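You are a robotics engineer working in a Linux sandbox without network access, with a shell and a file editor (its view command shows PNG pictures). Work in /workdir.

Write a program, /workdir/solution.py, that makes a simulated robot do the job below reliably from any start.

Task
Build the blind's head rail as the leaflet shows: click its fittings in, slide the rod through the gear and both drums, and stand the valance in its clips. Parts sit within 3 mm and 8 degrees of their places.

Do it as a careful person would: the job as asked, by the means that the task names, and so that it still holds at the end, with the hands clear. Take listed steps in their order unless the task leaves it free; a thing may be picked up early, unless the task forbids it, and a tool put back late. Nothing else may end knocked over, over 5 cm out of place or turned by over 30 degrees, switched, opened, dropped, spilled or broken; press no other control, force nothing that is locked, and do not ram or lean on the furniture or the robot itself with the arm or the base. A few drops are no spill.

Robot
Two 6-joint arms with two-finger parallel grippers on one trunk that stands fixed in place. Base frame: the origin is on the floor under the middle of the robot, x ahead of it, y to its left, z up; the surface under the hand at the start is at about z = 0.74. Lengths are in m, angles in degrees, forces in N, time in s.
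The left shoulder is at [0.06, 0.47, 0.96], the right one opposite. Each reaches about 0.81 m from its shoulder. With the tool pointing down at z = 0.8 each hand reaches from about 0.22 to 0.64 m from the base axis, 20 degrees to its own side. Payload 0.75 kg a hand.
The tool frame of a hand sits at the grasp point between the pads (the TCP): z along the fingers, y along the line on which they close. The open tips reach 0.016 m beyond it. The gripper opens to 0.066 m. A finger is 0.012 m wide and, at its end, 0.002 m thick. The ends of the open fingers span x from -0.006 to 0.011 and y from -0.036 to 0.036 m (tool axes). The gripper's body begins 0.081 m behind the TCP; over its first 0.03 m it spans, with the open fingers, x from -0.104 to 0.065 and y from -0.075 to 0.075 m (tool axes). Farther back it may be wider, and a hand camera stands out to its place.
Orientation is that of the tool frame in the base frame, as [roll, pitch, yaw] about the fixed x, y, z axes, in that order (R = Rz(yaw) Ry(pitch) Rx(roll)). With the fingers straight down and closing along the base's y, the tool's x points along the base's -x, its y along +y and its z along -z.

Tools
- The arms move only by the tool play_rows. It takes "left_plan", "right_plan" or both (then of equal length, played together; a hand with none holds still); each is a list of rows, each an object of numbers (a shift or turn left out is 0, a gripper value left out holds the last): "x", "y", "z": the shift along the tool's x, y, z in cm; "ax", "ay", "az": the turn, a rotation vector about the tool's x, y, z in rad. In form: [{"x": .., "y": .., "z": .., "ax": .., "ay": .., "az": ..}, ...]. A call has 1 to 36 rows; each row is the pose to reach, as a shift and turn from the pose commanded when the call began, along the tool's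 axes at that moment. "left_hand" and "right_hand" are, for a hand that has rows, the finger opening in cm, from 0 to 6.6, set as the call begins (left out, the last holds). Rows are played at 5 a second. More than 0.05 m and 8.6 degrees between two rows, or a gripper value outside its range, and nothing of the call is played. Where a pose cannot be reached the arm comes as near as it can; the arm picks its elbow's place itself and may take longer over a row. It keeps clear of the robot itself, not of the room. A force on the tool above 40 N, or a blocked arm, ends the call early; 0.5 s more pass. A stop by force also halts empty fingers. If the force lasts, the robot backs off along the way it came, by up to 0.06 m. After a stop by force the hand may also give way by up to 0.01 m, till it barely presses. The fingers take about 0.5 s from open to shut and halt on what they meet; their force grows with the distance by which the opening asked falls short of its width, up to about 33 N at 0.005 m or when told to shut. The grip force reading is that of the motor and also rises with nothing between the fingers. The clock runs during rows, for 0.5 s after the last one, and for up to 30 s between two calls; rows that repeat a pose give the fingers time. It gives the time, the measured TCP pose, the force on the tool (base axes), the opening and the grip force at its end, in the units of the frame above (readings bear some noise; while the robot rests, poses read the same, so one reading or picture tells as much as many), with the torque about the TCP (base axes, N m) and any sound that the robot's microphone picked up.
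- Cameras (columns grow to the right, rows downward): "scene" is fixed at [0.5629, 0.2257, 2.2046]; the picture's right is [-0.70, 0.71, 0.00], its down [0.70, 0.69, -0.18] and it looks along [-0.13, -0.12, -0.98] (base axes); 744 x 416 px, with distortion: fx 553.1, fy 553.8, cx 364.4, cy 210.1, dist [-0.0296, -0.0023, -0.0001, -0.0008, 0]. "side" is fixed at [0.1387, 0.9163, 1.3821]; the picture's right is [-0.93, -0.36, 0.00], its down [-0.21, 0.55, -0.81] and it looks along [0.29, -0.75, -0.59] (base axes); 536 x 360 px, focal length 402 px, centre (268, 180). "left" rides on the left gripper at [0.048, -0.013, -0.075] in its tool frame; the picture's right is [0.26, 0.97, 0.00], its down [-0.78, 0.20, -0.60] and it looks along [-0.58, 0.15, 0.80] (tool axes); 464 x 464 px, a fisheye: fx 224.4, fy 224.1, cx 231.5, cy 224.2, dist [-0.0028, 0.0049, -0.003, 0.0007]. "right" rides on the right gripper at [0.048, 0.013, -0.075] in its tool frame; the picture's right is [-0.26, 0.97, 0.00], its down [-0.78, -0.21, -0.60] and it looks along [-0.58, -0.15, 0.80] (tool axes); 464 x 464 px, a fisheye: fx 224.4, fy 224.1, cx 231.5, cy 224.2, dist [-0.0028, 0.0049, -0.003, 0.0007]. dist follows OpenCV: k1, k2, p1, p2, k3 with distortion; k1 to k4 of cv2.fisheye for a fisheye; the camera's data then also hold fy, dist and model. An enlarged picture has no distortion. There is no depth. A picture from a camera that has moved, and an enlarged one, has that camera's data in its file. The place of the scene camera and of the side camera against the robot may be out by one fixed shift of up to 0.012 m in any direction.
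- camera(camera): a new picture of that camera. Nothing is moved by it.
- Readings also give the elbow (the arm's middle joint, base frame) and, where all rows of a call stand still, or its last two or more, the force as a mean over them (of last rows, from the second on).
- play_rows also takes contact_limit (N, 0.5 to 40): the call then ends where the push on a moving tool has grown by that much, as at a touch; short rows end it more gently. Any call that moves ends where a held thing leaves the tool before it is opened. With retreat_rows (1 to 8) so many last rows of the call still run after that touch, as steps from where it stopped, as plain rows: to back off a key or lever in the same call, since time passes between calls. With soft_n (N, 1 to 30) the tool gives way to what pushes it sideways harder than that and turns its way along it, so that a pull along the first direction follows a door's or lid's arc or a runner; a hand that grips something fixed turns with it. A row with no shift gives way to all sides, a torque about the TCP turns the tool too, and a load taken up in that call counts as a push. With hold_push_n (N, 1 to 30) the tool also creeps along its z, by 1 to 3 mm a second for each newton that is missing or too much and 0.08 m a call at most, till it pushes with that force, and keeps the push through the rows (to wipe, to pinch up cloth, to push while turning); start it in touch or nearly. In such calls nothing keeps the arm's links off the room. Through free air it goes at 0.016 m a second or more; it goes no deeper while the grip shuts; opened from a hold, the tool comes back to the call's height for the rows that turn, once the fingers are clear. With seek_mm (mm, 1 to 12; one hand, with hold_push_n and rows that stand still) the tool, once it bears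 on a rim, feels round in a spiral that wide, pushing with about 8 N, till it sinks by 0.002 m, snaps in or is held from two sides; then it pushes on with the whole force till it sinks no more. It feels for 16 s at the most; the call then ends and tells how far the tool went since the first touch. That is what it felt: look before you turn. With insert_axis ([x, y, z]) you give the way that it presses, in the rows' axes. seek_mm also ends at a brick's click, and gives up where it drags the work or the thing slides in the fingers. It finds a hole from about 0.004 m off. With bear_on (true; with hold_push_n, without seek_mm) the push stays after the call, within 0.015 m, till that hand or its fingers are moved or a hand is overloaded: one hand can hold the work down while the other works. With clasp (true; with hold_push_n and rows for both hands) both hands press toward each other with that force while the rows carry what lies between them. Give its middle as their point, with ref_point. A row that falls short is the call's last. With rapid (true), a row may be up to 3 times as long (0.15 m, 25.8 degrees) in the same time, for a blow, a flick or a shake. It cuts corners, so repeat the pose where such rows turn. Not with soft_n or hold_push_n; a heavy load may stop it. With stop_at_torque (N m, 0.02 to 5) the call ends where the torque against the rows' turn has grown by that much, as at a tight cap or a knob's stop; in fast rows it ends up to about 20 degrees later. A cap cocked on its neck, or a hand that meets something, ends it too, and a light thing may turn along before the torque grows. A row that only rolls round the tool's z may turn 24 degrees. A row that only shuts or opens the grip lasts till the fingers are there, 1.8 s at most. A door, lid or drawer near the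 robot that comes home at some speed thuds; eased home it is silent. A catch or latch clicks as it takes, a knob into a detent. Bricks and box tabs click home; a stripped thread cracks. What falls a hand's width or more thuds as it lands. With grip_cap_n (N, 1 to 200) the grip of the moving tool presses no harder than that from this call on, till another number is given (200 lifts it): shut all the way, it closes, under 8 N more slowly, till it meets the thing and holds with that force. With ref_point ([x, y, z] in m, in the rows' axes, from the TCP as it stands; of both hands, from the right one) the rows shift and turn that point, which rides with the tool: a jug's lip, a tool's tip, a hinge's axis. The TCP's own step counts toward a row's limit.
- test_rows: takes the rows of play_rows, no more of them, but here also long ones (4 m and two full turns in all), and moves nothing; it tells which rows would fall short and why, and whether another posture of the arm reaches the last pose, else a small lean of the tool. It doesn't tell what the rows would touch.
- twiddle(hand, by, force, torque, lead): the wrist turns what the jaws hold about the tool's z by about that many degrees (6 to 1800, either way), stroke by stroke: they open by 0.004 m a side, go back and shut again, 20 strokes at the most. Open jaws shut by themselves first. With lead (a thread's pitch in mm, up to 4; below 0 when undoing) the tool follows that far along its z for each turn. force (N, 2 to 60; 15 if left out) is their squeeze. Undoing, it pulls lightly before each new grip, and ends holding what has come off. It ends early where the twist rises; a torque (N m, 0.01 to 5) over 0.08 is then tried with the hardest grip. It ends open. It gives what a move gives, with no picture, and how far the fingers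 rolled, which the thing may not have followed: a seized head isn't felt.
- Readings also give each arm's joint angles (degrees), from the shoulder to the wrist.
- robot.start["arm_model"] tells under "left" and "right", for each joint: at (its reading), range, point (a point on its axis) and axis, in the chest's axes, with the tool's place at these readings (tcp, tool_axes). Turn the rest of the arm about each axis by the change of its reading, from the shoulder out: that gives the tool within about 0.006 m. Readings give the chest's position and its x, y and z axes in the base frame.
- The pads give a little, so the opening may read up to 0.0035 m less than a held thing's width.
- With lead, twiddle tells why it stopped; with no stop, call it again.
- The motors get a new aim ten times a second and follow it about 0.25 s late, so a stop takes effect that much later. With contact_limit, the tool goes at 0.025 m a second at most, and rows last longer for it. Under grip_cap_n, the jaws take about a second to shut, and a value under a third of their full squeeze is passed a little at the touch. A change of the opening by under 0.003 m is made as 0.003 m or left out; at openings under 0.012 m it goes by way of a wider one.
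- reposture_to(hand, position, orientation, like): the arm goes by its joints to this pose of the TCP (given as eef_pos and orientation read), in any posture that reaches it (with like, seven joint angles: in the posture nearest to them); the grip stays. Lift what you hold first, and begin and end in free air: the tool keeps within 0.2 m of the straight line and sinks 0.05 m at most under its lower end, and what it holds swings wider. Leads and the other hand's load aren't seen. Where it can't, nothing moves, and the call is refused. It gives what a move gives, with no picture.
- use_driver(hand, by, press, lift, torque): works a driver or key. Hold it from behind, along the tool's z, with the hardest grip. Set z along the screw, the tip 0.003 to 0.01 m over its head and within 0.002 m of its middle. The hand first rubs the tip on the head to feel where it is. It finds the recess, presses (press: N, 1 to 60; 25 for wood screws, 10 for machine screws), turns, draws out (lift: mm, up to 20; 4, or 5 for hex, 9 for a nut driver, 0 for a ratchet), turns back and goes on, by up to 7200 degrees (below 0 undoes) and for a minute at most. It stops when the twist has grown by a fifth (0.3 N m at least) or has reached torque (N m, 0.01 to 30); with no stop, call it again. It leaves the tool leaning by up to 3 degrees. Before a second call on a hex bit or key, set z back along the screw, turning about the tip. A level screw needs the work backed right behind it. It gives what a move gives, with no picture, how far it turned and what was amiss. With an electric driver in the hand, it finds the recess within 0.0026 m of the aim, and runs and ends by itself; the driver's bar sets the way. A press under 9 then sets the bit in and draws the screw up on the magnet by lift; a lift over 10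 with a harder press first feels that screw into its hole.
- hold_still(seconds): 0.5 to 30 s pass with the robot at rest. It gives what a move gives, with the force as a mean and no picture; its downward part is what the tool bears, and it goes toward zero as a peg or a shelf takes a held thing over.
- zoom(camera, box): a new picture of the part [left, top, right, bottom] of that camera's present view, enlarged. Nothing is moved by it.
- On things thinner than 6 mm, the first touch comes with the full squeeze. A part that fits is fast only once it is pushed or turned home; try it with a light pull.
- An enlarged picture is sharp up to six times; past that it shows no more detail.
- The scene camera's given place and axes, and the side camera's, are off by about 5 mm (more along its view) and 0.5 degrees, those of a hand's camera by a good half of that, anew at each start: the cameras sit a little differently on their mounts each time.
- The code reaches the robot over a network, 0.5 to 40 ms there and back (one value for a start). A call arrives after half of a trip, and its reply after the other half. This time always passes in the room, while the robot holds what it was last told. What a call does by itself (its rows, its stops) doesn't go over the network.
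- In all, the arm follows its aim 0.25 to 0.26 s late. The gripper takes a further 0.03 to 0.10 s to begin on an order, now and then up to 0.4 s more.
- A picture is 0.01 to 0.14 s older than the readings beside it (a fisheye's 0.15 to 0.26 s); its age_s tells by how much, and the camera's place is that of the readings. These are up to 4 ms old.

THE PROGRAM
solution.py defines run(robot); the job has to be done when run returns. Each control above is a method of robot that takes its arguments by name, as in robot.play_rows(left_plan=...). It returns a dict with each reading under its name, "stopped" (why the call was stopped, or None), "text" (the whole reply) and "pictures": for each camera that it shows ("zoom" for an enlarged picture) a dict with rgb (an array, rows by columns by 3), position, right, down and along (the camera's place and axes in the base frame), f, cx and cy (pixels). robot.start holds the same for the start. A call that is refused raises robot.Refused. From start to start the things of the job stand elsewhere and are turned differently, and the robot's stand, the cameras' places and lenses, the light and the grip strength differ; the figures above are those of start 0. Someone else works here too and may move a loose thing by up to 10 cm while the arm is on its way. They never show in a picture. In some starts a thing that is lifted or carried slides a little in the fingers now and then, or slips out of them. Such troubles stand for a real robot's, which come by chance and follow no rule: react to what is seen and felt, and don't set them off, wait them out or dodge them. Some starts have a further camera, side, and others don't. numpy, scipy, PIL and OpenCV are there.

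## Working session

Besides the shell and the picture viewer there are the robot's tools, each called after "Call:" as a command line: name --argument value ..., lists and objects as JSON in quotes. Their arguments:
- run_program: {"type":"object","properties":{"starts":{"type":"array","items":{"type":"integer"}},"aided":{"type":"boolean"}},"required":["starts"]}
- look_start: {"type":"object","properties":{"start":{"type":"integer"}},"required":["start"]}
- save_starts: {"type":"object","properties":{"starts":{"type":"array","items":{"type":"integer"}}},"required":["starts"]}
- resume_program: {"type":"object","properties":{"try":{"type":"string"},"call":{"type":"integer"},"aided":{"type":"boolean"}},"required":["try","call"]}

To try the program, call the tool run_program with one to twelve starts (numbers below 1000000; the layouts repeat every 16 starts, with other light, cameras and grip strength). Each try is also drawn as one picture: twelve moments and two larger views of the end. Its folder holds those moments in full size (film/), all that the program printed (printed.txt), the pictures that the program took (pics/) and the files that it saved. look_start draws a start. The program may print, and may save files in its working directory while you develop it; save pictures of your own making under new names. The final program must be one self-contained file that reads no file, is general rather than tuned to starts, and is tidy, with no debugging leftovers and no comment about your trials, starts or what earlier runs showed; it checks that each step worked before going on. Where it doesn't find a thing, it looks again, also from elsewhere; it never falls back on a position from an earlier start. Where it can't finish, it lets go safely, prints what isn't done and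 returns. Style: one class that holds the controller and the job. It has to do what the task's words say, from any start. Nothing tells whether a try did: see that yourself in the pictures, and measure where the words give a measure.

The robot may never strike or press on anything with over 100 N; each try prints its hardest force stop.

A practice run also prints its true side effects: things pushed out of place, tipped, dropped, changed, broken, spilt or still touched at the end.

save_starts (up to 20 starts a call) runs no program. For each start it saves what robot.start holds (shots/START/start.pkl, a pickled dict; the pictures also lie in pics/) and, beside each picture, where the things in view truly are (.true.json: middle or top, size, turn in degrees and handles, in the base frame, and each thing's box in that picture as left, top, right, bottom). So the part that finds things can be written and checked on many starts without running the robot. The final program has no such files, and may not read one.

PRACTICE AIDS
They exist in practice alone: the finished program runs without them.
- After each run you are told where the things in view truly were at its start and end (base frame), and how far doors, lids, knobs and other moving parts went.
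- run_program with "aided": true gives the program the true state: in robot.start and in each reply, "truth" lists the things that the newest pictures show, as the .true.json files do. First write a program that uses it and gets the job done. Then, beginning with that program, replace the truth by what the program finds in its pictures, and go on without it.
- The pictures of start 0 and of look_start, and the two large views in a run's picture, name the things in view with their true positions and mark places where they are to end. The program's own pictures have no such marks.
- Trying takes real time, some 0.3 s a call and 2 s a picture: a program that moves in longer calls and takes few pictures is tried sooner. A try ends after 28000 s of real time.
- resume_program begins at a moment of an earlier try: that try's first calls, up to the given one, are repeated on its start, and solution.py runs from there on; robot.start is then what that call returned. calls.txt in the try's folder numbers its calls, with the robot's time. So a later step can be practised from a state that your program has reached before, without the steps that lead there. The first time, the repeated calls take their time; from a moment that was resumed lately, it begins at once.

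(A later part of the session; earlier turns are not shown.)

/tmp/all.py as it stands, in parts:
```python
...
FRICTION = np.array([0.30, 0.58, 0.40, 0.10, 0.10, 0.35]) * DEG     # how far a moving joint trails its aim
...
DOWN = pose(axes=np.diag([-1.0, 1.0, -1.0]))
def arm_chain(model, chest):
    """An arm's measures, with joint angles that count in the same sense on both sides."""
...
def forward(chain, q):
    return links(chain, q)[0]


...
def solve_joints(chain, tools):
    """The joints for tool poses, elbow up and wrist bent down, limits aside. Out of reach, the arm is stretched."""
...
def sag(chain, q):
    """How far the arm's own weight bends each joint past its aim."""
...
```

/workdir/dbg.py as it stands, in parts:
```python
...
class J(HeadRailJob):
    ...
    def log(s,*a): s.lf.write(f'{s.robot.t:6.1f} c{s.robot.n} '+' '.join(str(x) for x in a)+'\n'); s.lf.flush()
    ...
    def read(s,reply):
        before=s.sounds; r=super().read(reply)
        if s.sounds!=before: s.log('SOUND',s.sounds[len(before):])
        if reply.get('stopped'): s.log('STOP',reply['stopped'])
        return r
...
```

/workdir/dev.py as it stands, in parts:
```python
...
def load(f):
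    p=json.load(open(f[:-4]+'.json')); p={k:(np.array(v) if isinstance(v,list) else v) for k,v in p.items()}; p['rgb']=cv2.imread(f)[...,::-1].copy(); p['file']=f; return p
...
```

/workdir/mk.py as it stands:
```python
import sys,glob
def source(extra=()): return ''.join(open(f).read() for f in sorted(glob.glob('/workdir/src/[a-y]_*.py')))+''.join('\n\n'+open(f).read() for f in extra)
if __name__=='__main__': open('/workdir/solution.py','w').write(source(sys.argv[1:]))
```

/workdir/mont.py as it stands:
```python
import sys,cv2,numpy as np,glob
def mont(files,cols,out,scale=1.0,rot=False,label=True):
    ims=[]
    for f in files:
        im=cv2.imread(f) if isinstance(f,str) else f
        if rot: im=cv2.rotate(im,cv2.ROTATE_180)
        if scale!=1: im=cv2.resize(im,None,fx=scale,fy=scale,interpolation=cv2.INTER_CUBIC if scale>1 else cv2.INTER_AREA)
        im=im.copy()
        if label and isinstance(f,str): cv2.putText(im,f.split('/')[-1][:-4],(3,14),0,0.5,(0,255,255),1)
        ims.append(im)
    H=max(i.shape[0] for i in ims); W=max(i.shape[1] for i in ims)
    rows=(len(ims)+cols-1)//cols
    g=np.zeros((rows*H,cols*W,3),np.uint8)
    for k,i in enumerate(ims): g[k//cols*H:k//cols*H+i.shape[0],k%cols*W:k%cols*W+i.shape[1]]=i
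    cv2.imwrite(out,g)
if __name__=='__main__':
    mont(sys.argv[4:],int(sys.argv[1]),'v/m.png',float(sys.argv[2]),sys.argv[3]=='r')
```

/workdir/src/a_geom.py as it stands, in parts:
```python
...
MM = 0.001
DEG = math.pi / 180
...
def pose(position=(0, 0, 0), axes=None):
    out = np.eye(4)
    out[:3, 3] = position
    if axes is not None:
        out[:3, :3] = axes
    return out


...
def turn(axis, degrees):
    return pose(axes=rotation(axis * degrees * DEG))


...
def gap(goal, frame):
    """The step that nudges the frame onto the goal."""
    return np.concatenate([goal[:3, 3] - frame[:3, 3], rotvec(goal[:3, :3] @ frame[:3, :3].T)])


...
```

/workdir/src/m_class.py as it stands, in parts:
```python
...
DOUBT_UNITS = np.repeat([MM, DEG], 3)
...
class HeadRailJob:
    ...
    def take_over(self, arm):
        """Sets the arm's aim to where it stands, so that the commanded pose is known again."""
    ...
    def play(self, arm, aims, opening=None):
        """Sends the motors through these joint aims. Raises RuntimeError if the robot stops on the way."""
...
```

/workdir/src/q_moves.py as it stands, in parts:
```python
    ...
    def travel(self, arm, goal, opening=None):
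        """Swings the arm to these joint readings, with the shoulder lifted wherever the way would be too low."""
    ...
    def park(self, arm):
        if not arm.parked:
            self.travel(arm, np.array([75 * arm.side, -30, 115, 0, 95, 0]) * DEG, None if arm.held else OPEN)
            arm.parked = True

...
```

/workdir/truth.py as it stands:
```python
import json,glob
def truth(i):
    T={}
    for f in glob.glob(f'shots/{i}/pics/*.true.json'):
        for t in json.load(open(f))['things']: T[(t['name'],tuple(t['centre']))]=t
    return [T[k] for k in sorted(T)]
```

Call:
run_program --starts '[24,25]'

```text
start 24: the program ran to its end; ended at 321 s after 164 calls; force stops 0; side effects: none; picture: runs/018_start24/film.png
truly, at the start (base frame, m): head rail middle [0.463, 0.103, 0.761], turned -90.0 degrees; ladder drum middle [0.444, 0.382, 0.753], turned -131.0 degrees; ladder drum middle [0.412, 0.485, 0.753], turned 130.0 degrees; tilt rod middle [0.567, 0.121, 0.759], turned -80.0 degrees; valance middle [0.61, 0.129, 0.772], turned -80.0 degrees; tilt gear middle [0.312, 0.611, 0.753], turned -89.0 degrees; cord lock middle [0.49, -0.298, 0.756], turned 83.0 degrees; drum cradle middle [0.525, 0.405, 0.757], turned 169.0 degrees; drum cover middle [0.634, -0.209, 0.75], turned 102.0 degrees; end plate middle [0.392, -0.07, 0.745], turned 6.0 degrees; drum cradle middle [0.331, 0.463, 0.757], turned 17.0 degrees; drum cover middle [0.431, -0.203, 0.75], turned 72.0 degrees; end plate middle [0.276, -0.299, 0.745], turned 165.0 degrees; valance clip middle [0.26, 0.19, 0.748], turned -176.0 degrees; valance clip middle [0.384, 0.188, 0.754], turned 18.0 degrees; valance clip middle [0.269, 0.285, 0.748], turned 123.0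 degrees
truly, at the end (base frame, m): head rail middle [0.463, 0.102, 0.761], turned -90.0 degrees; ladder drum middle [0.444, 0.382, 0.753], turned -131.0 degrees; ladder drum middle [0.412, 0.485, 0.753], turned 130.0 degrees; tilt rod middle [0.567, 0.121, 0.759], turned -80.0 degrees; valance middle [0.61, 0.129, 0.772], turned -80.0 degrees; tilt gear middle [0.463, 0.274, 0.76], turned 90.0 degrees; cord lock middle [0.463, -0.066, 0.759], turned 90.0 degrees; drum cradle middle [0.463, 0.202, 0.761], turned 90.0 degrees; drum cover middle [0.634, -0.209, 0.75], turned 102.0 degrees; end plate middle [0.392, -0.07, 0.745], turned 6.0 degrees; drum cradle middle [0.331, 0.463, 0.757], turned 17.0 degrees; drum cover middle [0.431, -0.203, 0.75], turned 72.0 degrees; end plate middle [0.276, -0.299, 0.745], turned 165.0 degrees; valance clip middle [0.26, 0.19, 0.748], turned -176.0 degrees; valance clip middle [0.384, 0.188, 0.754], turned 18.0 degrees; valance clip middle [0.269, 0.285, 0.748], turned 123.0 degrees

start 25: the program ran to its end; ended at 319 s after 161 calls; force stops 0; side effects: none; picture: runs/018_start25/film.png
truly, at the start (base frame, m): head rail middle [0.42, 0.11, 0.761], turned -90.0 degrees; ladder drum middle [0.217, 0.189, 0.753], turned -3.0 degrees; ladder drum middle [0.347, 0.081, 0.753], turned 128.0 degrees; tilt rod middle [0.497, 0.158, 0.759], turned -89.0 degrees; valance middle [0.54, 0.158, 0.772], turned -89.0 degrees; tilt gear middle [0.276, 0.386, 0.753], turned 0.0 degrees; cord lock middle [0.302, -0.23, 0.756], turned -47.0 degrees; drum cradle middle [0.389, 0.41, 0.757], turned 128.0 degrees; drum cover middle [0.31, -0.02, 0.75], turned 84.0 degrees; end plate middle [0.456, -0.314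, 0.745], turned 157.0 degrees; drum cradle middle [0.572, 0.424, 0.757], turned -93.0 degrees; drum cover middle [0.438, -0.202, 0.75], turned -175.0 degrees; end plate middle [0.499, -0.135, 0.745], turned 8.0 degrees; valance clip middle [0.316, 0.28, 0.752], turned -15.0 degrees; valance clip middle [0.217, -0.025, 0.748], turned 172.0 degrees; valance clip middle [0.332, -0.113, 0.748], turned -150.0 degrees
truly, at the end (base frame, m): head rail middle [0.421, 0.11, 0.761], turned -90.0 degrees; ladder drum middle [0.217, 0.189, 0.753], turned -3.0 degrees; ladder drum middle [0.347, 0.081, 0.753], turned 128.0 degrees; tilt rod middle [0.497, 0.158, 0.759], turned -89.0 degrees; valance middle [0.54, 0.158, 0.772], turned -89.0 degrees; tilt gear middle [0.42, 0.282, 0.76], turned 91.0 degrees; cord lock middle [0.421, -0.058, 0.759], turned 89.0 degrees; drum cradle middle [0.42, 0.21, 0.761], turned 90.0 degrees; drum cover middle [0.31, -0.02, 0.75], turned 84.0 degrees; end plate middle [0.456, -0.314, 0.745], turned 157.0 degrees; drum cradle middle [0.572, 0.424, 0.757], turned -93.0 degrees; drum cover middle [0.438, -0.202, 0.75], turned -175.0 degrees; end plate middle [0.499, -0.135, 0.745], turned 8.0 degrees; valance clip middle [0.316, 0.28, 0.752], turned -15.0 degrees; valance clip middle [0.217, -0.025, 0.748], turned 172.0 degrees; valance clip middle [0.332, -0.113, 0.748], turned -150.0 degrees
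```

```bash
cd /workdir; cat runs/018_start24/log.txt; grep -h -i -B3 -A3 'click' runs/018_start24/calls.log | cut -c1-200 | head -20
```

```text
  37.4 c17   look1 rail46[ 24.8 -16.8   7.1] boar64[ 16.8 -22.2   6. ] vala85 crad50 rest48 rod71 crad63 drum42 clip57 drum37
  42.9 c19   look2 rail53[-3.  -0.9  1.4] boar55[-0.4  0.4  2.8] rest43 rod66 vala88 crad52 crad53 clip38 plat66 gear32
  47.4 c21   look3 rail44[-2.6  3.5 -3.4] rod47[-2.2  4.  -3.6] boar62 rest52 vala53 crad51 crad48 clip49 drum35 drum56
  53.6 c23   look4 rail58[-0.5 -1.7  1.3] rest49[ 0.1 -1.5  1. ] rod69 vala85 crad55 crad54 clip61 drum48 drum51 boar65
  59.5 c25   look5 rail62[-0.2 -1.   0.2] boar56[ 0.  -1.   0.1] rod68 rest39 clip54 lock64 cove67 plat68 clip29 plat58
  80.8 c30   look6 rail45[18.  -7.4  4.2] vala57[ 20.3 -18.5   6.1] rest48 rod60 lock46 cove67 plat49 plat52 clip34
  88.2 c32   look7 rail51[-1.2 -0.5 -0.5] boar51[-0.9 -0.3  0.1] rod64 rest55 vala87 cove70 lock54 crad39 clip53 crad46
  93.7 c34   look8 rail37[-0.4  2.1  0.7] boar62[-0.8  1.6  0.4] cove69 vala42 rest47 rod58 plat67 crad39 clip39 clip49
 100.0 c36   look9 rail63[-0.5 -0.5 -0.5] lock50[-0.3 -0.8 -0.3] cove70 cove63 plat51 boar77 plat69 rod43
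 105.6 c38   look10 rail36[0.3 0.5 0.1] boar61[ 0.3  0.5 -0. ] cove70 rest43 lock58 cove64 vala54 plat48 rod57 plat59
 105.6 c38 CHECKPOINT prep
 105.6 c38 PICK gear left w46 o62 legs2 cost2.7 [313.7 629.6 753. ] z [-0.1  6.1 -7.9]
 123.0 c42   look11 gear59[-0.3 -0.2  1. ]
 125.1 c43   glide [-0.9  0.1 -0.8 -0.   0.3  0.1] F [-0.6  0.3 -1.1]
 126.3 c44   settle 1 [-0.9  0.1  0.2] -> [-0.4 -0.3 -0.1 -0.2  0.2  0. ]
 128.0 c45   glide [ 1.  -1.  -0.6 -0.  -0.1 -0.2] F [ 2.9 -1.  -2.6]
 129.2 c46   settle 1 [ 1.  -1.  -0.6] -> [-0.4  0.3  0.  -0.1 -0.2  0.3]
 130.5 c47   fingers 0.0 -> 44.9
 133.1 c49   look12 gear45[ 0.1 -0.1  1.6]
 133.1 c49   in hand [-1.6  0.1  0.1  0.2  0.7 -1. ]
 133.1 c49 PUT gear [270.  80. 740.]
 139.5 c51   look13 gear46[0.  0.1 0.1] plat71[ 0.6 -0.1  0.2]
 142.0 c52   glide [-0.2  0.2 -0.2 -0.1  0.  -0.1] F [ 0.  -0.1 -0.9]
 142.0 c52   settle 0 [-0.2  0.2  0.8] -> [-0.2  0.2  0.8 -0.1  0.  -0.1]
 143.5 c53   glide [ 0.  -0.4  1.3 -0.3 -0.1  0.1] F [-1.5  1.4  2.1]
 144.9 c54   fingers 61.6 -> 61.9
 147.2 c55 PICK gear left w26 o42 legs1 cost-0.0 [270.  80. 740.] z [  0.   0. -10.]
 154.0 c57   look14 gear51[-1.3 -0.7 -0.3] boar76[ 0.5 -0.2 -0.3] clip65 clip65
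 156.2 c58   glide [ 0.5  0.1 -0.7 -0.   0.1 -0.1] F [ 0.  -1.1 -0.8]
 156.2 c58   settle 0 [0.5 0.1 0.3] -> [ 0.5  0.1  0.3 -0.   0.1 -0.1]
 158.1 c59   glide [ 0.1  1.1 -0.3  0.4  0.2 -0.2] F [-1.8  2.   0.4]
 158.1 c59   settle 0 [ 0.1  1.1 -0.3] -> [ 0.1  1.1 -0.3  0.4  0.2 -0.2]
 159.5 c60   fingers 0.0 -> 25.3
 162.0 c62   look15 gear39[-0.4  0.4  1.4]
 162.0 c62   in hand [-0.1 -0.6  1.4  0.2 -0.   0.3]
 162.0 c62 INSERT gear release42 z [  0.   0. -10.]
 166.1 c64   look16 gear35[ 0.  -0.  -0.1] rail63[-0.5  0.5 -0.1] boar52 crad49 drum55
 168.2 c66   look17 gear33[0.1 0.  0. ] rail56[-0.5  0.3  0.5] crad51 rod61 drum52
 174.2 c71   settle 5 [-0.9  0.6  1.2] -> [-2.2  0.6 -1.3  0.1  0.4  0.1]
 176.1 c72   glide [-1.   0.8 -1.1  0.1  0.2 -0.2] F [ 1.3 -1.1 -1.4]
 176.1 c73   look18 gear39[ 0.  -0.1  0.1] rail56[-0.9  0.2 -0.3] rod49
 178.6 c75   settle 2 [0.1 0.6 0.2] -> [ 0.1  0.2  0.2  0.1 -0.   0. ]
 180.6 c76   glide [-0.1 -0.4  2.5 -0.1  0.  -0. ] F [-2.6  1.9  1.4]
 183.2 c78   bear [ -0.  -0. -10.] [ 0.1  0.3 -0.2  0.1 -0.  -0. ] F [ 0.  -0.1 -0.3]
 185.9 c80 SOUND heard: snap
 185.9 c80   bear [ -0.  -0. -20.] [-1.   0.  -1.   0.   0.2  0.1] F [-2.8  2.2 -1.6]
 188.6 c82   bear [ -0.  -0. -30.] [-0.  -0.  -0.2 -0.  -0.1 -0. ] F [ 3.  -2.1 -1.5]
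 190.0 c83   fingers 42.0 -> 42.1
 192.7 c85   look19 gear51[-0.9 -0.1  0.1] rail62[-0.8  0.3  0.1] boar82 rest44 rod72
 192.7 c85   seated [-171.9    0.2    2. ] [-0.4  0.  -0. ]
 192.7 c85 CHECKPOINT s0
 192.7 c85 PICK lock right w32 o48 legs1 cost0.3 [ 487.7 -297.8  740. ] z [ 1.3 -0.1 -9.9]
 209.8 c90   look20 lock53[-0.2 -0.2  0.6]
 211.9 c91   glide [ 0.  -0.7  0.9 -0.2  0.1 -0.1] F [-1.3 -0.4  0.4]
 213.1 c92   settle 1 [ 0.  -0.7  1.9] -> [-0.6  0.2  0.3  0.1  0.1 -0.3]
 214.8 c93   glide [-1.3 -0.9  0.3 -0.1  0.2 -0.1] F [-3.7 -1.   0. ]
 215.9 c94   settle 1 [-1.3 -0.9  0.3] -> [-0.1 -0.2  0.1 -0.1  0.  -0.1]
 217.3 c95   fingers 0.0 -> 30.8
 219.8 c97   look21 lock52[-0.5 -0.1 -1.1]
 219.8 c97   in hand [ 0.2 -0.5 -1.1 -0.7 -0.9  0.2]
 219.8 c97 INSERT lock release48 z [ 1.4  0.1 -9.9]
 223.5 c99   look22 lock34[0.1 0.  0.1] rail68[-0.6  0.1  0.1] rod83 rest49 cove67
 225.9 c101   look23 lock34[-0.1  0.1 -0.1] rail76[0.7 1.1 0.7] plat71
 231.9 c106   settle 5 [-0.2 -0.5  2.3] -> [-0.7 -0.9 -3.3 -0.3  0.2 -0.1]
 233.8 c107   glide [-1.2 -0.4 -0.9 -0.1  0.2 -0.2] F [-4.9 -6.2 -0.5]
 233.8 c108   look24 lock25[-0. -0.  0.] rail75[-0.9 -0.9 -0.6] plat76
 237.4 c111   settle 3 [-0.3  0.4  0.3] -> [-0.1  0.1  0.2 -0.   0.  -0.2]
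 239.2 c112   glide [ 0.7  0.5  5.6 -0.  -0.3  0. ] F [-8.2 -7.9  4.3]
 241.9 c114   bear [ -0.  -0. -10.] [ 0.1  0.1  0.   0.  -0.1  0.1] F [1.7 1.5 4.1]
 243.6 c115 SOUND heard: snap
 244.6 c116   bear [ -0.  -0. -20.] [-1.  -1.8 -1.2 -0.5  0.2  0. ] F [-1.2 -1.6 -1.5]
 247.7 c118   bear [ -0.  -0. -30.] [-0.2  0.2  0.4 -0.1  0.1 -0. ] F [ 0.7 -0.3 -1.2]
 248.8 c119   fingers 48.0 -> 47.8
 251.3 c121   look25 lock67[-0.3 -1.5 -0. ] rail77[-0.  -1.6 -0.5] plat73
 251.3 c121   seated [168.2  -0.4   2.1] [-0.7 -0.7  0.4]
 251.3 c121 CHECKPOINT s1
 251.3 c121 PICK crad left w40 o56 legs1 cost0.2 [526.3 405.8 740. ] z [  0.   0. -10.]
 268.9 c126   look26 crad69[0.6 0.5 0.2] rail60[0.3 0.2 0.5] vala63 drum61
 270.8 c127   glide [-0.1 -0.7  0.6 -0.  -0.   0. ] F [ 2.1 -0.8  0.1]
 276.7 c132   settle 5 [-0.1 -0.7  1.6] -> [-0.7  0.6 -0.3  0.1  0.2  0.3]
 278.6 c133   glide [-1.7 -0.7  1.2 -0.   0.2  0.2] F [-4.2 -0.1  0.3]
 280.9 c135   settle 2 [-1.7 -0.7  1.2] -> [ 0.1 -0.6  0.7 -0.1 -0.   0.3]
 282.6 c136   fingers 0.0 -> 38.9
 285.4 c138   look27 crad58[ 0.  -0.1 -0.6]
 285.4 c138   in hand [ 0.  -0.1 -0.6 -0.   0.1  0.1]
 285.4 c138 INSERT crad release56 z [  0.  -0. -10.]
 290.3 c140   look28 crad58[0.1 0.  0. ] rail74[-0.2 -0.3 -0.3] rod59 rest60 gear39
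 292.5 c142   look29 crad57[-0. -0. -0.] rail79[ 0.4 -0.3 -0.4] boar57 clip69 gear31
 298.4 c147   settle 5 [-0.3  1.   0.9] -> [ 0.3 -0.2 -1.5 -0.  -0.   0.1]
 300.6 c148   glide [-0.1  0.1  0.2  0.  -0.  -0.2] F [ 2.2 -1.4 -0.8]
 300.6 c149   look30 crad39[-0.1 -0.  -0. ] rail80[ 1.  -0.3 -0. ] clip69 boar48 gear23
 306.6 c154   settle 5 [-1.2  0.4  1.4] -> [-0.1  0.6 -0.6 -0.1  0.  -0. ]
 308.3 c155   glide [ 1.3 -0.4  3.1 -0.  -0.1 -0.1] F [ 1.8 -0.9  3.9]
 311.0 c157   bear [ -0.  -0. -10.] [ 0.   0.1  0.1  0.   0.  -0. ] F [ 4.  -1.3  1.4]
 313.8 c159   bear [ -0.  -0. -20.] [-0.3  0.  -0.2  0.   0.1  0.1] F [-1.1  0.9  1.4]
 315.6 c160 SOUND heard: snap
 316.5 c161   bear [ -0.  -0. -30.] [ 0.2  0.3 -2.   0.   0.  -0.1] F [ 0.6 -1.2  0.2]
 317.9 c162   fingers 56.0 -> 55.9
 320.8 c164   look31 crad61[ 2.  -0.3  1.2] rail78[ 0.9 -0.1  0.1] boar68 gear34 clip68
 320.8 c164   seated [-99.7   0.5   3. ] [ 0.9 -0.1  0.3]
 320.8 c164 CHECKPOINT s2
 320.8 c164 real 388.2061653137207
```

```bash
cd /workdir && grep -A22 -- '--- 68 play' runs/018_start24/calls.log | cut -c1-160; sed -n 1,200p runs/018_start25/log.txt | grep -E 'settle|SOUND|seated|STOP|bear' | cut -c1-110; cat x4.py | head -40
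```

```text
--- 68 play_rows
time: 170.7
left_eef_pos: [0.4672, 0.2775, 0.8117]
left_orientation: [-179.0, -2.0, -176.5]
left_contact_force: [1.7, 0.0, -1.8]
left_wrist_torque: [-0.01, 0.12, -0.07]
left_grip_width: 0.0253
left_finger_force: 33.0
left_joint angles: [24.5, 31.9, 0.0, 93.0, 2.3, 56.4, 26.6]
left_elbow: [0.2501, 0.383, 1.1829]
right_eef_pos: [0.1122, -0.6641, 1.0764]
right_orientation: [-179.8, 0.3, 104.8]
right_contact_force: [-0.2, 0.4, 0.5]
right_wrist_torque: [-0.02, 0.01, -0.07]
right_grip_width: 0.066
right_finger_force: 0.0
right_joint angles: [-74.8, -30.1, 0.0, 115.0, -0.2, 94.8, 0.4]
right_elbow: [0.0342, -0.375, 1.2491]
left joints allow a turn about the tool's z of: [200.0, -140.0]
chest position: [0.0001, 0.0001, 0.96]
chest axes: [[1.0, 0.0, 0.0], [0.0, 1.0, 0.0], [0.0, 0.0, 1.0]]
--- 69 play_rows
time: 171.9
 127.8 c42   settle 1 [ 1.2 -0.5 -0.1] -> [-0.5 -0.2 -0.8 -0.2  0.1  0.1]
 129.5 c43   settle 0 [-1.   0.3  0.8] -> [-1.   0.3  0.8 -0.1  0.2 -0.1]
 145.5 c52   settle 3 [0.6 0.5 1.3] -> [-0.5 -0.3 -1.2 -0.1  0.4  0.1]
 160.3 c59   settle 1 [-1.3 -0.   0.3] -> [-0.3 -0.1 -0.1 -0.   0.1 -0.1]
 162.2 c60   settle 0 [ 0.1 -0.1 -1.2] -> [ 0.1 -0.1 -1.2  0.   0.  -0.2]
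 173.5 c69   settle 2 [-0.6  0.  -0.2] -> [ 0.2  0.1  0.1 -0.1  0.   0.1]
 181.3 c76   settle 5 [0.2 0.7 0.6] -> [-0.7  0.4 -0.7  0.1  0.2 -0.1]
 185.6 c79   bear [ -0.  -0. -10.] [-0.2  0.   0.3  0.   0.1  0. ] F [-1.3 -0.5  1.5]
 188.3 c81   bear [ -0.  -0. -20.] [-0.3  0.3 -0.1  0.   0.   0.2] F [0.2 0.7 1.6]
 190.0 c82 SOUND heard: snap
 190.9 c83   bear [ -0.  -0. -30.] [ 0.2  0.3 -1.4 -0.1 -0.2  0. ] F [ 2.1 -0.6  1.5]
 194.7 c86   seated [-171.5   -0.1    3.6] [-1.2  0.2  0.7]
 218.9 c95   settle 3 [0.6 0.2 1.5] -> [-0.4 -0.2 -0.7 -0.1  0.1 -0.2]
 220.6 c96   settle 0 [-0.  -0.8 -0.9] -> [-0.  -0.8 -0.9 -0.1 -0.  -0. ]
 238.0 c108   settle 5 [-0.5 -1.1  2.4] -> [-1.   0.6 -1.  -0.2  0.   0. ]
 245.8 c115   settle 5 [0.4 1.8 2.1] -> [ 0.2  1.5 -0.3  0.2 -0.1 -0.1]
 250.2 c118   bear [ -0.  -0. -10.] [ 0.3 -0.   0.1  0.  -0.1  0. ] F [-3.7 -3.7  1.1]
 252.8 c120   bear [ -0.  -0. -20.] [-0.2 -0.1  0.3 -0.   0.1 -0.4] F [-1.8 -2.3  0.2]
 254.5 c121 SOUND heard: snap
 255.7 c122   bear [ -0.  -0. -30.] [-0.4 -0.2 -1.7 -0.1  0.1 -0.2] F [-1.2 -2.9 -1.6]
 259.7 c125   seated [167.9  -0.2   2.1] [-0.8 -0.4 -0.2]
 280.3 c131   settle 1 [-0.6  0.6  1.1] -> [ 0.1  0.8 -0.2  0.1 -0.   0.1]
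 282.2 c132   settle 0 [-0.4  0.  -1. ] -> [-0.4  0.  -1.  -0.   0.1  0.1]
 297.7 c144   settle 5 [ 0.3 -0.4  0.7] -> [ 0.4  0.5  0.   0.2 -0.1 -0.1]
 305.4 c151   settle 5 [0.3 0.3 0.6] -> [ 0.1 -0.3  0.3  0.   0.   0.1]
 309.8 c154   bear [ -0.  -0. -10.] [-0.3  0.2  0.1  0.1  0.1  0.1] F [-1.1  0.5  0.1]
 312.4 c156   bear [ -0.  -0. -20.] [ 0.1 -0.  -0.1 -0.  -0.  -0.1] F [-2.1  1.5  1.5]
 314.1 c157 SOUND heard: snap
 315.0 c158   bear [ -0.  -0. -30.] [-0.2  0.3 -1.   0.1  0.1  0. ] F [-4.   3.1  0.2]
 319.2 c161   seated [-99.6   0.1   2.9] [-0.2 -0.  -0.3]
import pickle
DOWN=np.diag([-1.,1,-1])
def slim(r): return {k:v for k,v in r.items() if k not in('pictures','truth')}
def toolpose(r,h): return pose(r[h+'_eef_pos'],Rotation.from_euler('xyz',r[h+'_orientation'],degrees=True).as_matrix())
def row(c,T):
    d=inverse(c)@T; r=rotvec(d[:3,:3]); return dict(x=100*d[0,3],y=100*d[1,3],z=100*d[2,3],ax=r[0],ay=r[1],az=r[2])
def run(robot):
    log=[]; st=robot.start; h='left'
    ch=Chain(st['arm_model'][h],st['chest position'])
    S=Record(cmd=toolpose(st,h))
    def rec(tag,r): log.append((tag,S.cmd.copy(),slim(r))); return r
    def go(tag,Ts,**kw):
        r=robot.play_rows(left_plan=[row(S.cmd,T) for T in Ts],**kw); S.cmd=Ts[-1]
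        if r['stopped']: print(tag,r['stopped'])
        return rec(tag,r)
    robot.reposture_to(hand='right',position=[0.2,-0.7,1.05],orientation=[180,0,120])
    T=pose([0.33,0.3,0.95],DOWN)
    r=robot.reposture_to(hand=h,position=list(T[:3,3]),orientation=[180,0,180]); S.cmd=T; rec('repo',r)
    q0=ch.solve(T,ch.joints(r['left_joint angles']))
    robot.hold_still(seconds=10)
    def repo(tag,q):
        G=ch.forward(q)[0]; like=np.zeros(7); like[ch.used]=q*ch.signs/DEG
        r=robot.reposture_to(hand=h,position=list(G[:3,3]),orientation=list(Rotation.from_matrix(G[:3,:3]).as_euler('xyz',degrees=True)),like=list(like)); S.cmd=G
        return rec(tag,r)
    for j in (5,3,4,0,2):
        q=q0.copy()
        for d in [1]*24+[-1]*24:
            q[j]+=d*0.06*DEG
            repo(('step',j),q)
    for k in range(3):
        for d in list(range(1,25))+list(range(23,-1,-1)):
            repo(('lin',k),ch.solve(T@shift(*(np.eye(3)[k]*0.3*d)),q0))
    for z in (0.85,0.8,0.78,0.77,0.76):
        try: r=repo('low',ch.solve(pose([0.3,0.4,z+0.008],DOWN),q0)); print(z,r['time'],r['left_eef_pos'],r['stopped'])
        except robot.Refused as e: print(z,e)
    pickle.dump((slim(st),log),open('log.pkl','wb'))
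```

```bash
cd /workdir && cat > x7.py <<'E'
def run(robot):
    j=J(robot); out=[]; rng=np.random.default_rng(1)
    for arm in j.arms: j.take_over(arm)
    arm=j.arms[0]; j.park(j.arms[1])
    for P in ((0.45,0.27,0.83),(0.5,0.12,0.83)):
        q0=solve_joints(arm.chain,pose(P)@turn(Y,-8)@DOWN); j.travel(arm,q0); base=q0-sag(arm.chain,q0)
        for mode in ('step','relax','wrist'):
            for k in range(36):
                b=arm.joints; c=b-sag(arm.chain,b)
                if mode=='step': aims=[base+rng.uniform(-2,2,6)*FRICTION]*2
                if mode=='relax':
                    d=(q0-b)+rng.uniform(-0.3,0.3,6)*DEG; aims=[c+d+np.sign(d)*FRICTION]*2+[c+d]
                if mode=='wrist':
                    if k==0: c0=c
                    aims=[c0+rng.uniform(-0.4,0.4,6)*DEG*[0,0,0,1,1,1]]*2
                j.play(arm,aims); out.append((P,mode,b,np.array(aims),arm.joints,sag(arm.chain,b),j.robot.t))
    pickle.dump(out,open('log.pkl','wb'))
E
python3 mk.py dbg.py x7.py
```

```text
(no output)
```

Call:
run_program --starts '[24]'

```text
start 24: the program ran to its end; ended at 238 s after 222 calls; force stops 0; side effects: none; picture: runs/019_start24/film.png
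truly, at the start (base frame, m): head rail middle [0.463, 0.103, 0.761], turned -90.0 degrees; ladder drum middle [0.444, 0.382, 0.753], turned -131.0 degrees; ladder drum middle [0.412, 0.485, 0.753], turned 130.0 degrees; tilt rod middle [0.567, 0.121, 0.759], turned -80.0 degrees; valance middle [0.61, 0.129, 0.772], turned -80.0 degrees; tilt gear middle [0.312, 0.611, 0.753], turned -89.0 degrees; cord lock middle [0.49, -0.298, 0.756], turned 83.0 degrees; drum cradle middle [0.525, 0.405, 0.757], turned 169.0 degrees; drum cover middle [0.634, -0.209, 0.75], turned 102.0 degrees; end plate middle [0.392, -0.07, 0.745], turned 6.0 degrees; drum cradle middle [0.331, 0.463, 0.757], turned 17.0 degrees; drum cover middle [0.431, -0.203, 0.75], turned 72.0 degrees; end plate middle [0.276, -0.299, 0.745], turned 165.0 degrees; valance clip middle [0.26, 0.19, 0.748], turned -176.0 degrees; valance clip middle [0.384, 0.188, 0.754], turned 18.0 degrees; valance clip middle [0.269, 0.285, 0.748], turned 123.0 degrees
truly, at the end (base frame, m): head rail middle [0.463, 0.103, 0.761], turned -90.0 degrees; ladder drum middle [0.444, 0.382, 0.753], turned -131.0 degrees; ladder drum middle [0.412, 0.485, 0.753], turned 130.0 degrees; tilt rod middle [0.567, 0.121, 0.759], turned -80.0 degrees; valance middle [0.61, 0.129, 0.772], turned -80.0 degrees; tilt gear middle [0.312, 0.611, 0.753], turned -89.0 degrees; cord lock middle [0.49, -0.298, 0.756], turned 83.0 degrees; drum cradle middle [0.525, 0.405, 0.757], turned 169.0 degrees; drum cover middle [0.634, -0.209, 0.75], turned 102.0 degrees; end plate middle [0.392, -0.07, 0.745], turned 6.0 degrees; drum cradle middle [0.331, 0.463, 0.757], turned 17.0 degrees; drum cover middle [0.431, -0.203, 0.75], turned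 72.0 degrees; end plate middle [0.276, -0.299, 0.745], turned 165.0 degrees; valance clip middle [0.26, 0.19, 0.748], turned -176.0 degrees; valance clip middle [0.384, 0.188, 0.754], turned 18.0 degrees; valance clip middle [0.269, 0.285, 0.748], turned 123.0 degrees
```

```bash
cd /workdir && cat plot.py | head -5; cat > t.py <<'E'
from dev import *
out=pickle.load(open(sorted(glob.glob('runs/*_start24/log.pkl'))[-1],'rb'))
W=250; im=np.full((3*W,6*W,3),255,np.uint8)
for r,mode in enumerate(('step','relax','wrist')):
    for k in range(6):
        o=[x for x in out if x[1]==mode]; S=2.5*max(FRICTION[k],0.2*DEG)
        f=lambda x,y:(int(k*W+W/2+x/S*W/2),int(r*W+W/2-y/S*W/2))
        cv2.rectangle(im,(k*W,r*W),(k*W+W,r*W+W),(0,0,0)); cv2.line(im,f(-S,0),f(S,0),(200,200,200))
        cv2.line(im,f(FRICTION[k],0),f(S,S-FRICTION[k]),(200,200,200)); cv2.line(im,f(-FRICTION[k],0),f(-S,FRICTION[k]-S),(200,200,200))
        for P,_,b,aims,q,sg,t in o: cv2.circle(im,f(aims[0][k]+sg[k]-b[k],q[k]-b[k]),2,(255,0,0) if P[0]<0.47 else (0,0,255),-1)
        cv2.putText(im,f'{mode} q{k+1} +-{S/DEG:.2f}',(k*W+3,r*W+14),0,0.45,(0,0,0))
cv2.imwrite('v/m.png',im)
E
python3 t.py
```

```text
import cv2,numpy as np
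def plot(series,w=300,h=260,title='',lines=True):
    im=np.full((h,w,3),255,np.uint8); X=np.concatenate([np.asarray(s[0],float) for s in series]); Y=np.concatenate([np.asarray(s[1],float) for s in series])
    x0,x1,y0,y1=X.min(),X.max()+1e-9,Y.min(),Y.max()+1e-9
    f=lambda x,y:(int(40+(x-x0)/(x1-x0)*(w-50)),int(h-20-(y-y0)/(y1-y0)*(h-40)))
```

View /workdir/v/m.png

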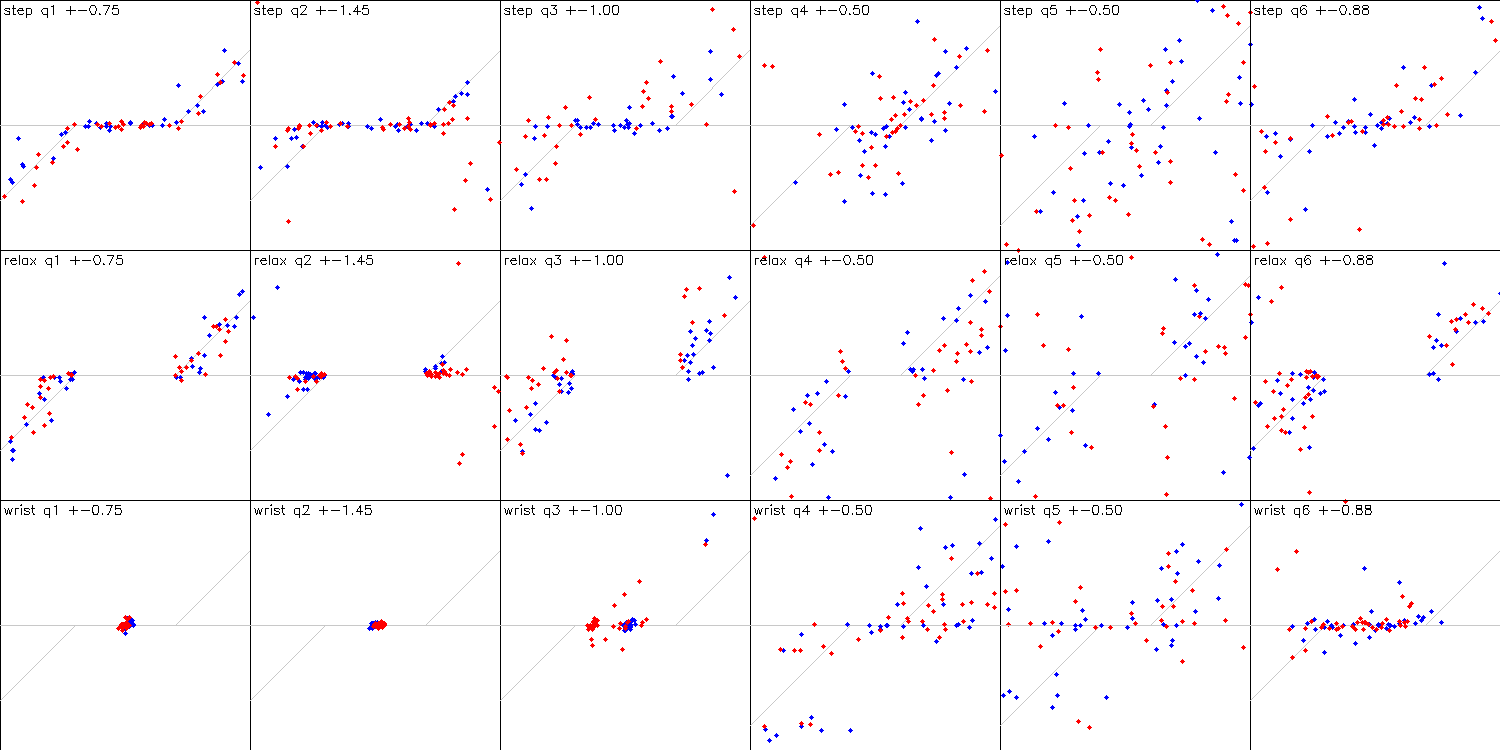

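```bash
cd /workdir && cat > t.py <<'E'
from dev import *
out=pickle.load(open(sorted(glob.glob('runs/*_start24/log.pkl'))[-1],'rb'))
st=pickle.load(open('shots/0/start.pkl','rb')); ch=arm_chain(st['arm_model']['left'],st['chest position'])
o=[x for x in out if x[1]=='wrist'][:36]; a0=np.mean([x[3][0] for x in o],0); q0=np.mean([x[4] for x in o],0); prev=o[0][3][0]
for P,_,b,aims,q,sg,t in o[:26]:
    d=gap(forward(ch,aims[0]),forward(ch,prev))/DOUBT_UNITS; prev=aims[0]
    print((aims[0]-a0)[3:]/DEG,'|',(q-q0)/DEG,'| step',round(np.linalg.norm(d[:3]),2),round(np.linalg.norm(d[3:]),2),(gap(forward(ch,q),forward(ch,aims[0]+sg))/MM)[:3])
E
python3 t.py; grep -c 'short\|near as' runs/019_start24/calls.log;  grep -v '^\(left\|right\|time\|chest\|---\)' runs/019_start24/calls.log | sort | uniq -c | head
```

```text
[ 0.06  0.28 -0.24] | [-0.04  0.02 -0.02  0.14  0.22 -0.13] | step 0.0 0.0 [ 0.08 -0.65  0.02]
[ 0.05  0.04 -0.29] | [-0.04  0.02 -0.02  0.14  0.22 -0.13] | step 0.83 0.24 [-0.6  -0.19 -0.08]
[ 0.34  0.26 -0.22] | [-0.03  0.04 -0.05  0.14  0.24 -0.13] | step 1.07 0.41 [-0.22 -1.23 -0.04]
[ 0.22 -0.17 -0.11] | [-0.    0.05 -0.05  0.29 -0.05 -0.22] | step 1.55 0.44 [-0.22 -0.15 -0.18]
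[-0.26  0.16 -0.08] | [ 0.02  0.01 -0.01 -0.17 -0.13 -0.24] | step 1.64 0.56 [ 0.95 -0.65  0.12]
[0.18 0.35 0.21] | [ 0.    0.02 -0.03  0.25  0.35 -0.15] | step 1.3 0.71 [ 0.13 -0.34  0.03]
[-0.17  0.08  0.24] | [-0.01  0.03  0.    0.21  0.02 -0.1 ] | step 1.29 0.43 [ 0.43  0.22 -0.12]
[-0.31 -0.12 -0.03] | [-0.01  0.01  0.02 -0.23  0.04 -0.14] | step 0.78 0.44 [-0.67  0.07 -0.18]
[-0.37 -0.19  0.23] | [-0.01  0.    0.01 -0.26  0.05 -0.08] | step 0.29 0.23 [-0.79  0.23 -0.1 ]
[ 0.04 -0.13  0.31] | [-0.   -0.    0.02 -0.05  0.03 -0.05] | step 1.04 0.47 [-0.86 -0.25 -0.14]
[ 0.35  0.28 -0.29] | [ 0.01  0.01 -0.01  0.01  0.35 -0.06] | step 1.63 0.6 [-0.71 -0.97 -0.04]
[-0.37 -0.29  0.2 ] | [ 0.01  0.03 -0.03 -0.36 -0.29 -0.03] | step 2.67 0.77 [ 0.07 -0.39 -0.02]
[ 0.21 -0.13 -0.33] | [ 0.01 -0.02  0.01 -0.02 -0.07 -0.05] | step 1.53 0.46 [-0.6  -0.7   0.05]
[-0.13  0.13  0.03] | [ 0.01 -0.03  0.03 -0.04  0.03 -0.04] | step 1.26 0.38 [ 0.23 -0.28  0.21]
[-0.   -0.04  0.3 ] | [-0.01 -0.02  0.01  0.19  0.03 -0.03] | step 0.7 0.41 [-0.17  0.08  0.11]
[-0.04  0.06  0.  ] | [-0.01  0.01  0.03 -0.24  0.02  0.07] | step 0.37 0.34 [-0.52 -0.83 -0.23]
[ 0.1   0.16 -0.29] | [ 0.01 -0.01  0.04  0.03 -0.08  0.03] | step 0.5 0.25 [ 0.31 -0.82 -0.01]
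[ 0.4  -0.39  0.26] | [ 0.   -0.01  0.03  0.26 -0.07  0.05] | step 2.06 0.97 [-1.4  -0.03 -0.2 ]
[0.15 0.16 0.06] | [ 0.01 -0.01  0.03  0.25  0.13  0.05] | step 1.99 0.69 [-0.09 -0.11 -0.03]
[-0.31  0.31  0.21] | [ 0.01  0.01 -0.01 -0.17  0.14  0.05] | step 1.28 0.41 [ 0.64 -0.4   0.11]
[ 0.12 -0.14 -0.23] | [-0.01  0.02 -0.02  0.16  0.1   0.07] | step 1.88 0.55 [-0.72  0.   -0.13]
[-0.33 -0.35  0.27] | [-0.01 -0.01 -0.    0.06 -0.17  0.06] | step 1.35 0.43 [-0.13  0.65  0.14]
[ 0.04 -0.02 -0.23] | [ 0.   -0.01  0.01  0.06 -0.07 -0.13] | step 1.47 0.48 [ 0.03 -0.46  0.12]
[ 0.01  0.32 -0.21] | [ 0.01 -0.02 -0.    0.14  0.16 -0.26] | step 1.21 0.35 [ 0.57 -0.43  0.25]
[-0.1   0.01 -0.1 ] | [ 0.01 -0.01 -0.01  0.14  0.22 -0.26] | step 1.12 0.32 [-0.28  0.49  0.15]
[0.39 0.17 0.27] | [-0.01 -0.01  0.01  0.34 -0.07 -0.24] | step 1.35 0.81 [ 0.4  -1.04  0.13]
0
```

```bash
cd /workdir && cat > x7.py <<'E'
def run(robot):
    j=J(robot); out=[]; rng=np.random.default_rng(1)
    for arm in j.arms: j.take_over(arm)
    arm=j.arms[0]; j.park(j.arms[1])
    q0=solve_joints(arm.chain,pose((0.45,0.27,0.83))@turn(Y,-8)@DOWN); j.travel(arm,q0); base=q0-sag(arm.chain,q0); e=np.eye(6)*DEG
    def go(tag,aims): j.play(arm,aims); out.append((tag,aims[-1]-base,arm.joints-q0))
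    for k in range(14): go('zero',[base])
    for k in range(14): go('zero6',[base]*6)
    for k in range(14): go('back',[base+e[3]+e[4]]*2+[base])
    for k in range(14): go('back6',[base+e[3]+e[4]]*2+[base]*6)
    for k in range(14): go('tiny',[base+1e-3*k*e[3]])
    for k in range(28): go('stair',[base+0.04*k*(e[3]+e[4])])
    for k in range(14): go('ramp',[base+(e[3]+e[4])*(1-i/10) for i in range(11)])
    for k in range(14):
        j.read(j.robot.hold_still(seconds=1)); out.append(('hold',0*base,arm.joints-q0))
    pickle.dump(out,open('log.pkl','wb'))
E
python3 mk.py dbg.py x7.py
```

```text
(no output)
```

Call:
run_program --starts '[24]'

```text
start 24: the program ran to its end; ended at 187 s after 131 calls; force stops 0; side effects: none; picture: runs/020_start24/film.png
truly, at the start (base frame, m): head rail middle [0.463, 0.103, 0.761], turned -90.0 degrees; ladder drum middle [0.444, 0.382, 0.753], turned -131.0 degrees; ladder drum middle [0.412, 0.485, 0.753], turned 130.0 degrees; tilt rod middle [0.567, 0.121, 0.759], turned -80.0 degrees; valance middle [0.61, 0.129, 0.772], turned -80.0 degrees; tilt gear middle [0.312, 0.611, 0.753], turned -89.0 degrees; cord lock middle [0.49, -0.298, 0.756], turned 83.0 degrees; drum cradle middle [0.525, 0.405, 0.757], turned 169.0 degrees; drum cover middle [0.634, -0.209, 0.75], turned 102.0 degrees; end plate middle [0.392, -0.07, 0.745], turned 6.0 degrees; drum cradle middle [0.331, 0.463, 0.757], turned 17.0 degrees; drum cover middle [0.431, -0.203, 0.75], turned 72.0 degrees; end plate middle [0.276, -0.299, 0.745], turned 165.0 degrees; valance clip middle [0.26, 0.19, 0.748], turned -176.0 degrees; valance clip middle [0.384, 0.188, 0.754], turned 18.0 degrees; valance clip middle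 [0.269, 0.285, 0.748], turned 123.0 degrees
truly, at the end (base frame, m): head rail middle [0.463, 0.103, 0.761], turned -90.0 degrees; ladder drum middle [0.444, 0.382, 0.753], turned -131.0 degrees; ladder drum middle [0.412, 0.485, 0.753], turned 130.0 degrees; tilt rod middle [0.567, 0.121, 0.759], turned -80.0 degrees; valance middle [0.61, 0.129, 0.772], turned -80.0 degrees; tilt gear middle [0.312, 0.611, 0.753], turned -89.0 degrees; cord lock middle [0.49, -0.298, 0.756], turned 83.0 degrees; drum cradle middle [0.525, 0.405, 0.757], turned 169.0 degrees; drum cover middle [0.634, -0.209, 0.75], turned 102.0 degrees; end plate middle [0.392, -0.07, 0.745], turned 6.0 degrees; drum cradle middle [0.331, 0.463, 0.757], turned 17.0 degrees; drum cover middle [0.431, -0.203, 0.75], turned 72.0 degrees; end plate middle [0.276, -0.299, 0.745], turned 165.0 degrees; valance clip middle [0.26, 0.19, 0.748], turned -176.0 degrees; valance clip middle [0.384, 0.188, 0.754], turned 18.0 degrees; valance clip middle [0.269, 0.285, 0.748], turned 123.0 degrees
```

```bash
cd /workdir && cat > t.py <<'E'
from dev import *
out=pickle.load(open(sorted(glob.glob('runs/*_start24/log.pkl'))[-1],'rb'))
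for tag in dict.fromkeys(o[0] for o in out):
    o=[x for x in out if x[0]==tag]
    for k in (2,3,4): print(f'{tag:6s} q{k+1}',' '.join(f'{x[2][k]/DEG*100:4.0f}' for x in o))
E
python3 t.py
```

```text
zero   q3    6    6    6    6    8    8   11   12   12   12   13   13   13   13
zero   q4  -13  -13  -13  -13  -13  -13  -13  -13  -13  -13  -13  -13  -13  -13
zero   q5  -24  -24  -24  -24  -23  -23  -26  -28  -28  -28  -27  -27  -27  -27
zero6  q3   14   14   17   17   17   18   18   18   18   17   17   17   18   18
zero6  q4  -13  -13  -13  -13  -13  -13  -13  -13  -13  -17  -17  -17  -16  -16
zero6  q5  -27  -27  -31  -31  -31  -31  -31  -31  -30  -30  -30  -30  -33  -33
back   q3   16   13    6    5    2    2   -3   -7   -6   -3   -7   -2   -5   -4
back   q4   29   11  -13   51   23   -9   17   31   27    0   10   27   26   10
back   q5   -3   -2   37   23   34   47   49   23   16   34    3   18   54   59
back6  q3   -6   -7  -10  -10   -9  -17   -7   -8  -11   -9   -6   -3   -5   -4
back6  q4   19   18    0   24    6   -4  -13  -18   11   10   18    6    8    1
back6  q5   16   43   27   28   -2   61   -2   -2    3    4   17    4   15    4
tiny   q3   -4   -4   -4   -4   -4   -4   -4   -4   -4   -4   -4  -10  -10  -10
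tiny   q4    1    1    1    1    1    1    1    1   -2   -2   -2   -1   -1   -1
tiny   q5    4    4    4    4    5    5    5    5    5    5    5    3    3    3
stair  q3  -10  -10  -11  -10   -9   -9   -9   -7   16   19   25   23   23   23   24   22   22   24   24   22   22   22   24   24   27   20   18   18
stair  q4   -1   -1   -1   -1   -1   -3   -3   -3   -1   -2   42   29   29   29   28   31   31   56   56   56   56   56   56   56   82  109  109  109
stair  q5    3    3    3    3    3    7    7    7   -8   -6   55   25   25   25   57   65   65   64   64   64   64   64   62   62   58  102  101  101
ramp   q3   20   24   17   18   22   23   28   28   26   21   24   21   20   17
ramp   q4   25  -10  -10   -2   21   40   20    8   -2   13  -12  -13   16   29
ramp   q5   -9   23   15    7   -6   24   -0   -1   25  -14   25   13   15   17
hold   q3   17   16   15   14   14   14   14   12   13   13   13   13   13   15
hold   q4   29   28   29   28   28   28   28   28   29   29   29   29   29   29
hold   q5   17   17   17   17   17   17   17   17   14   14   14   14   14    8
```

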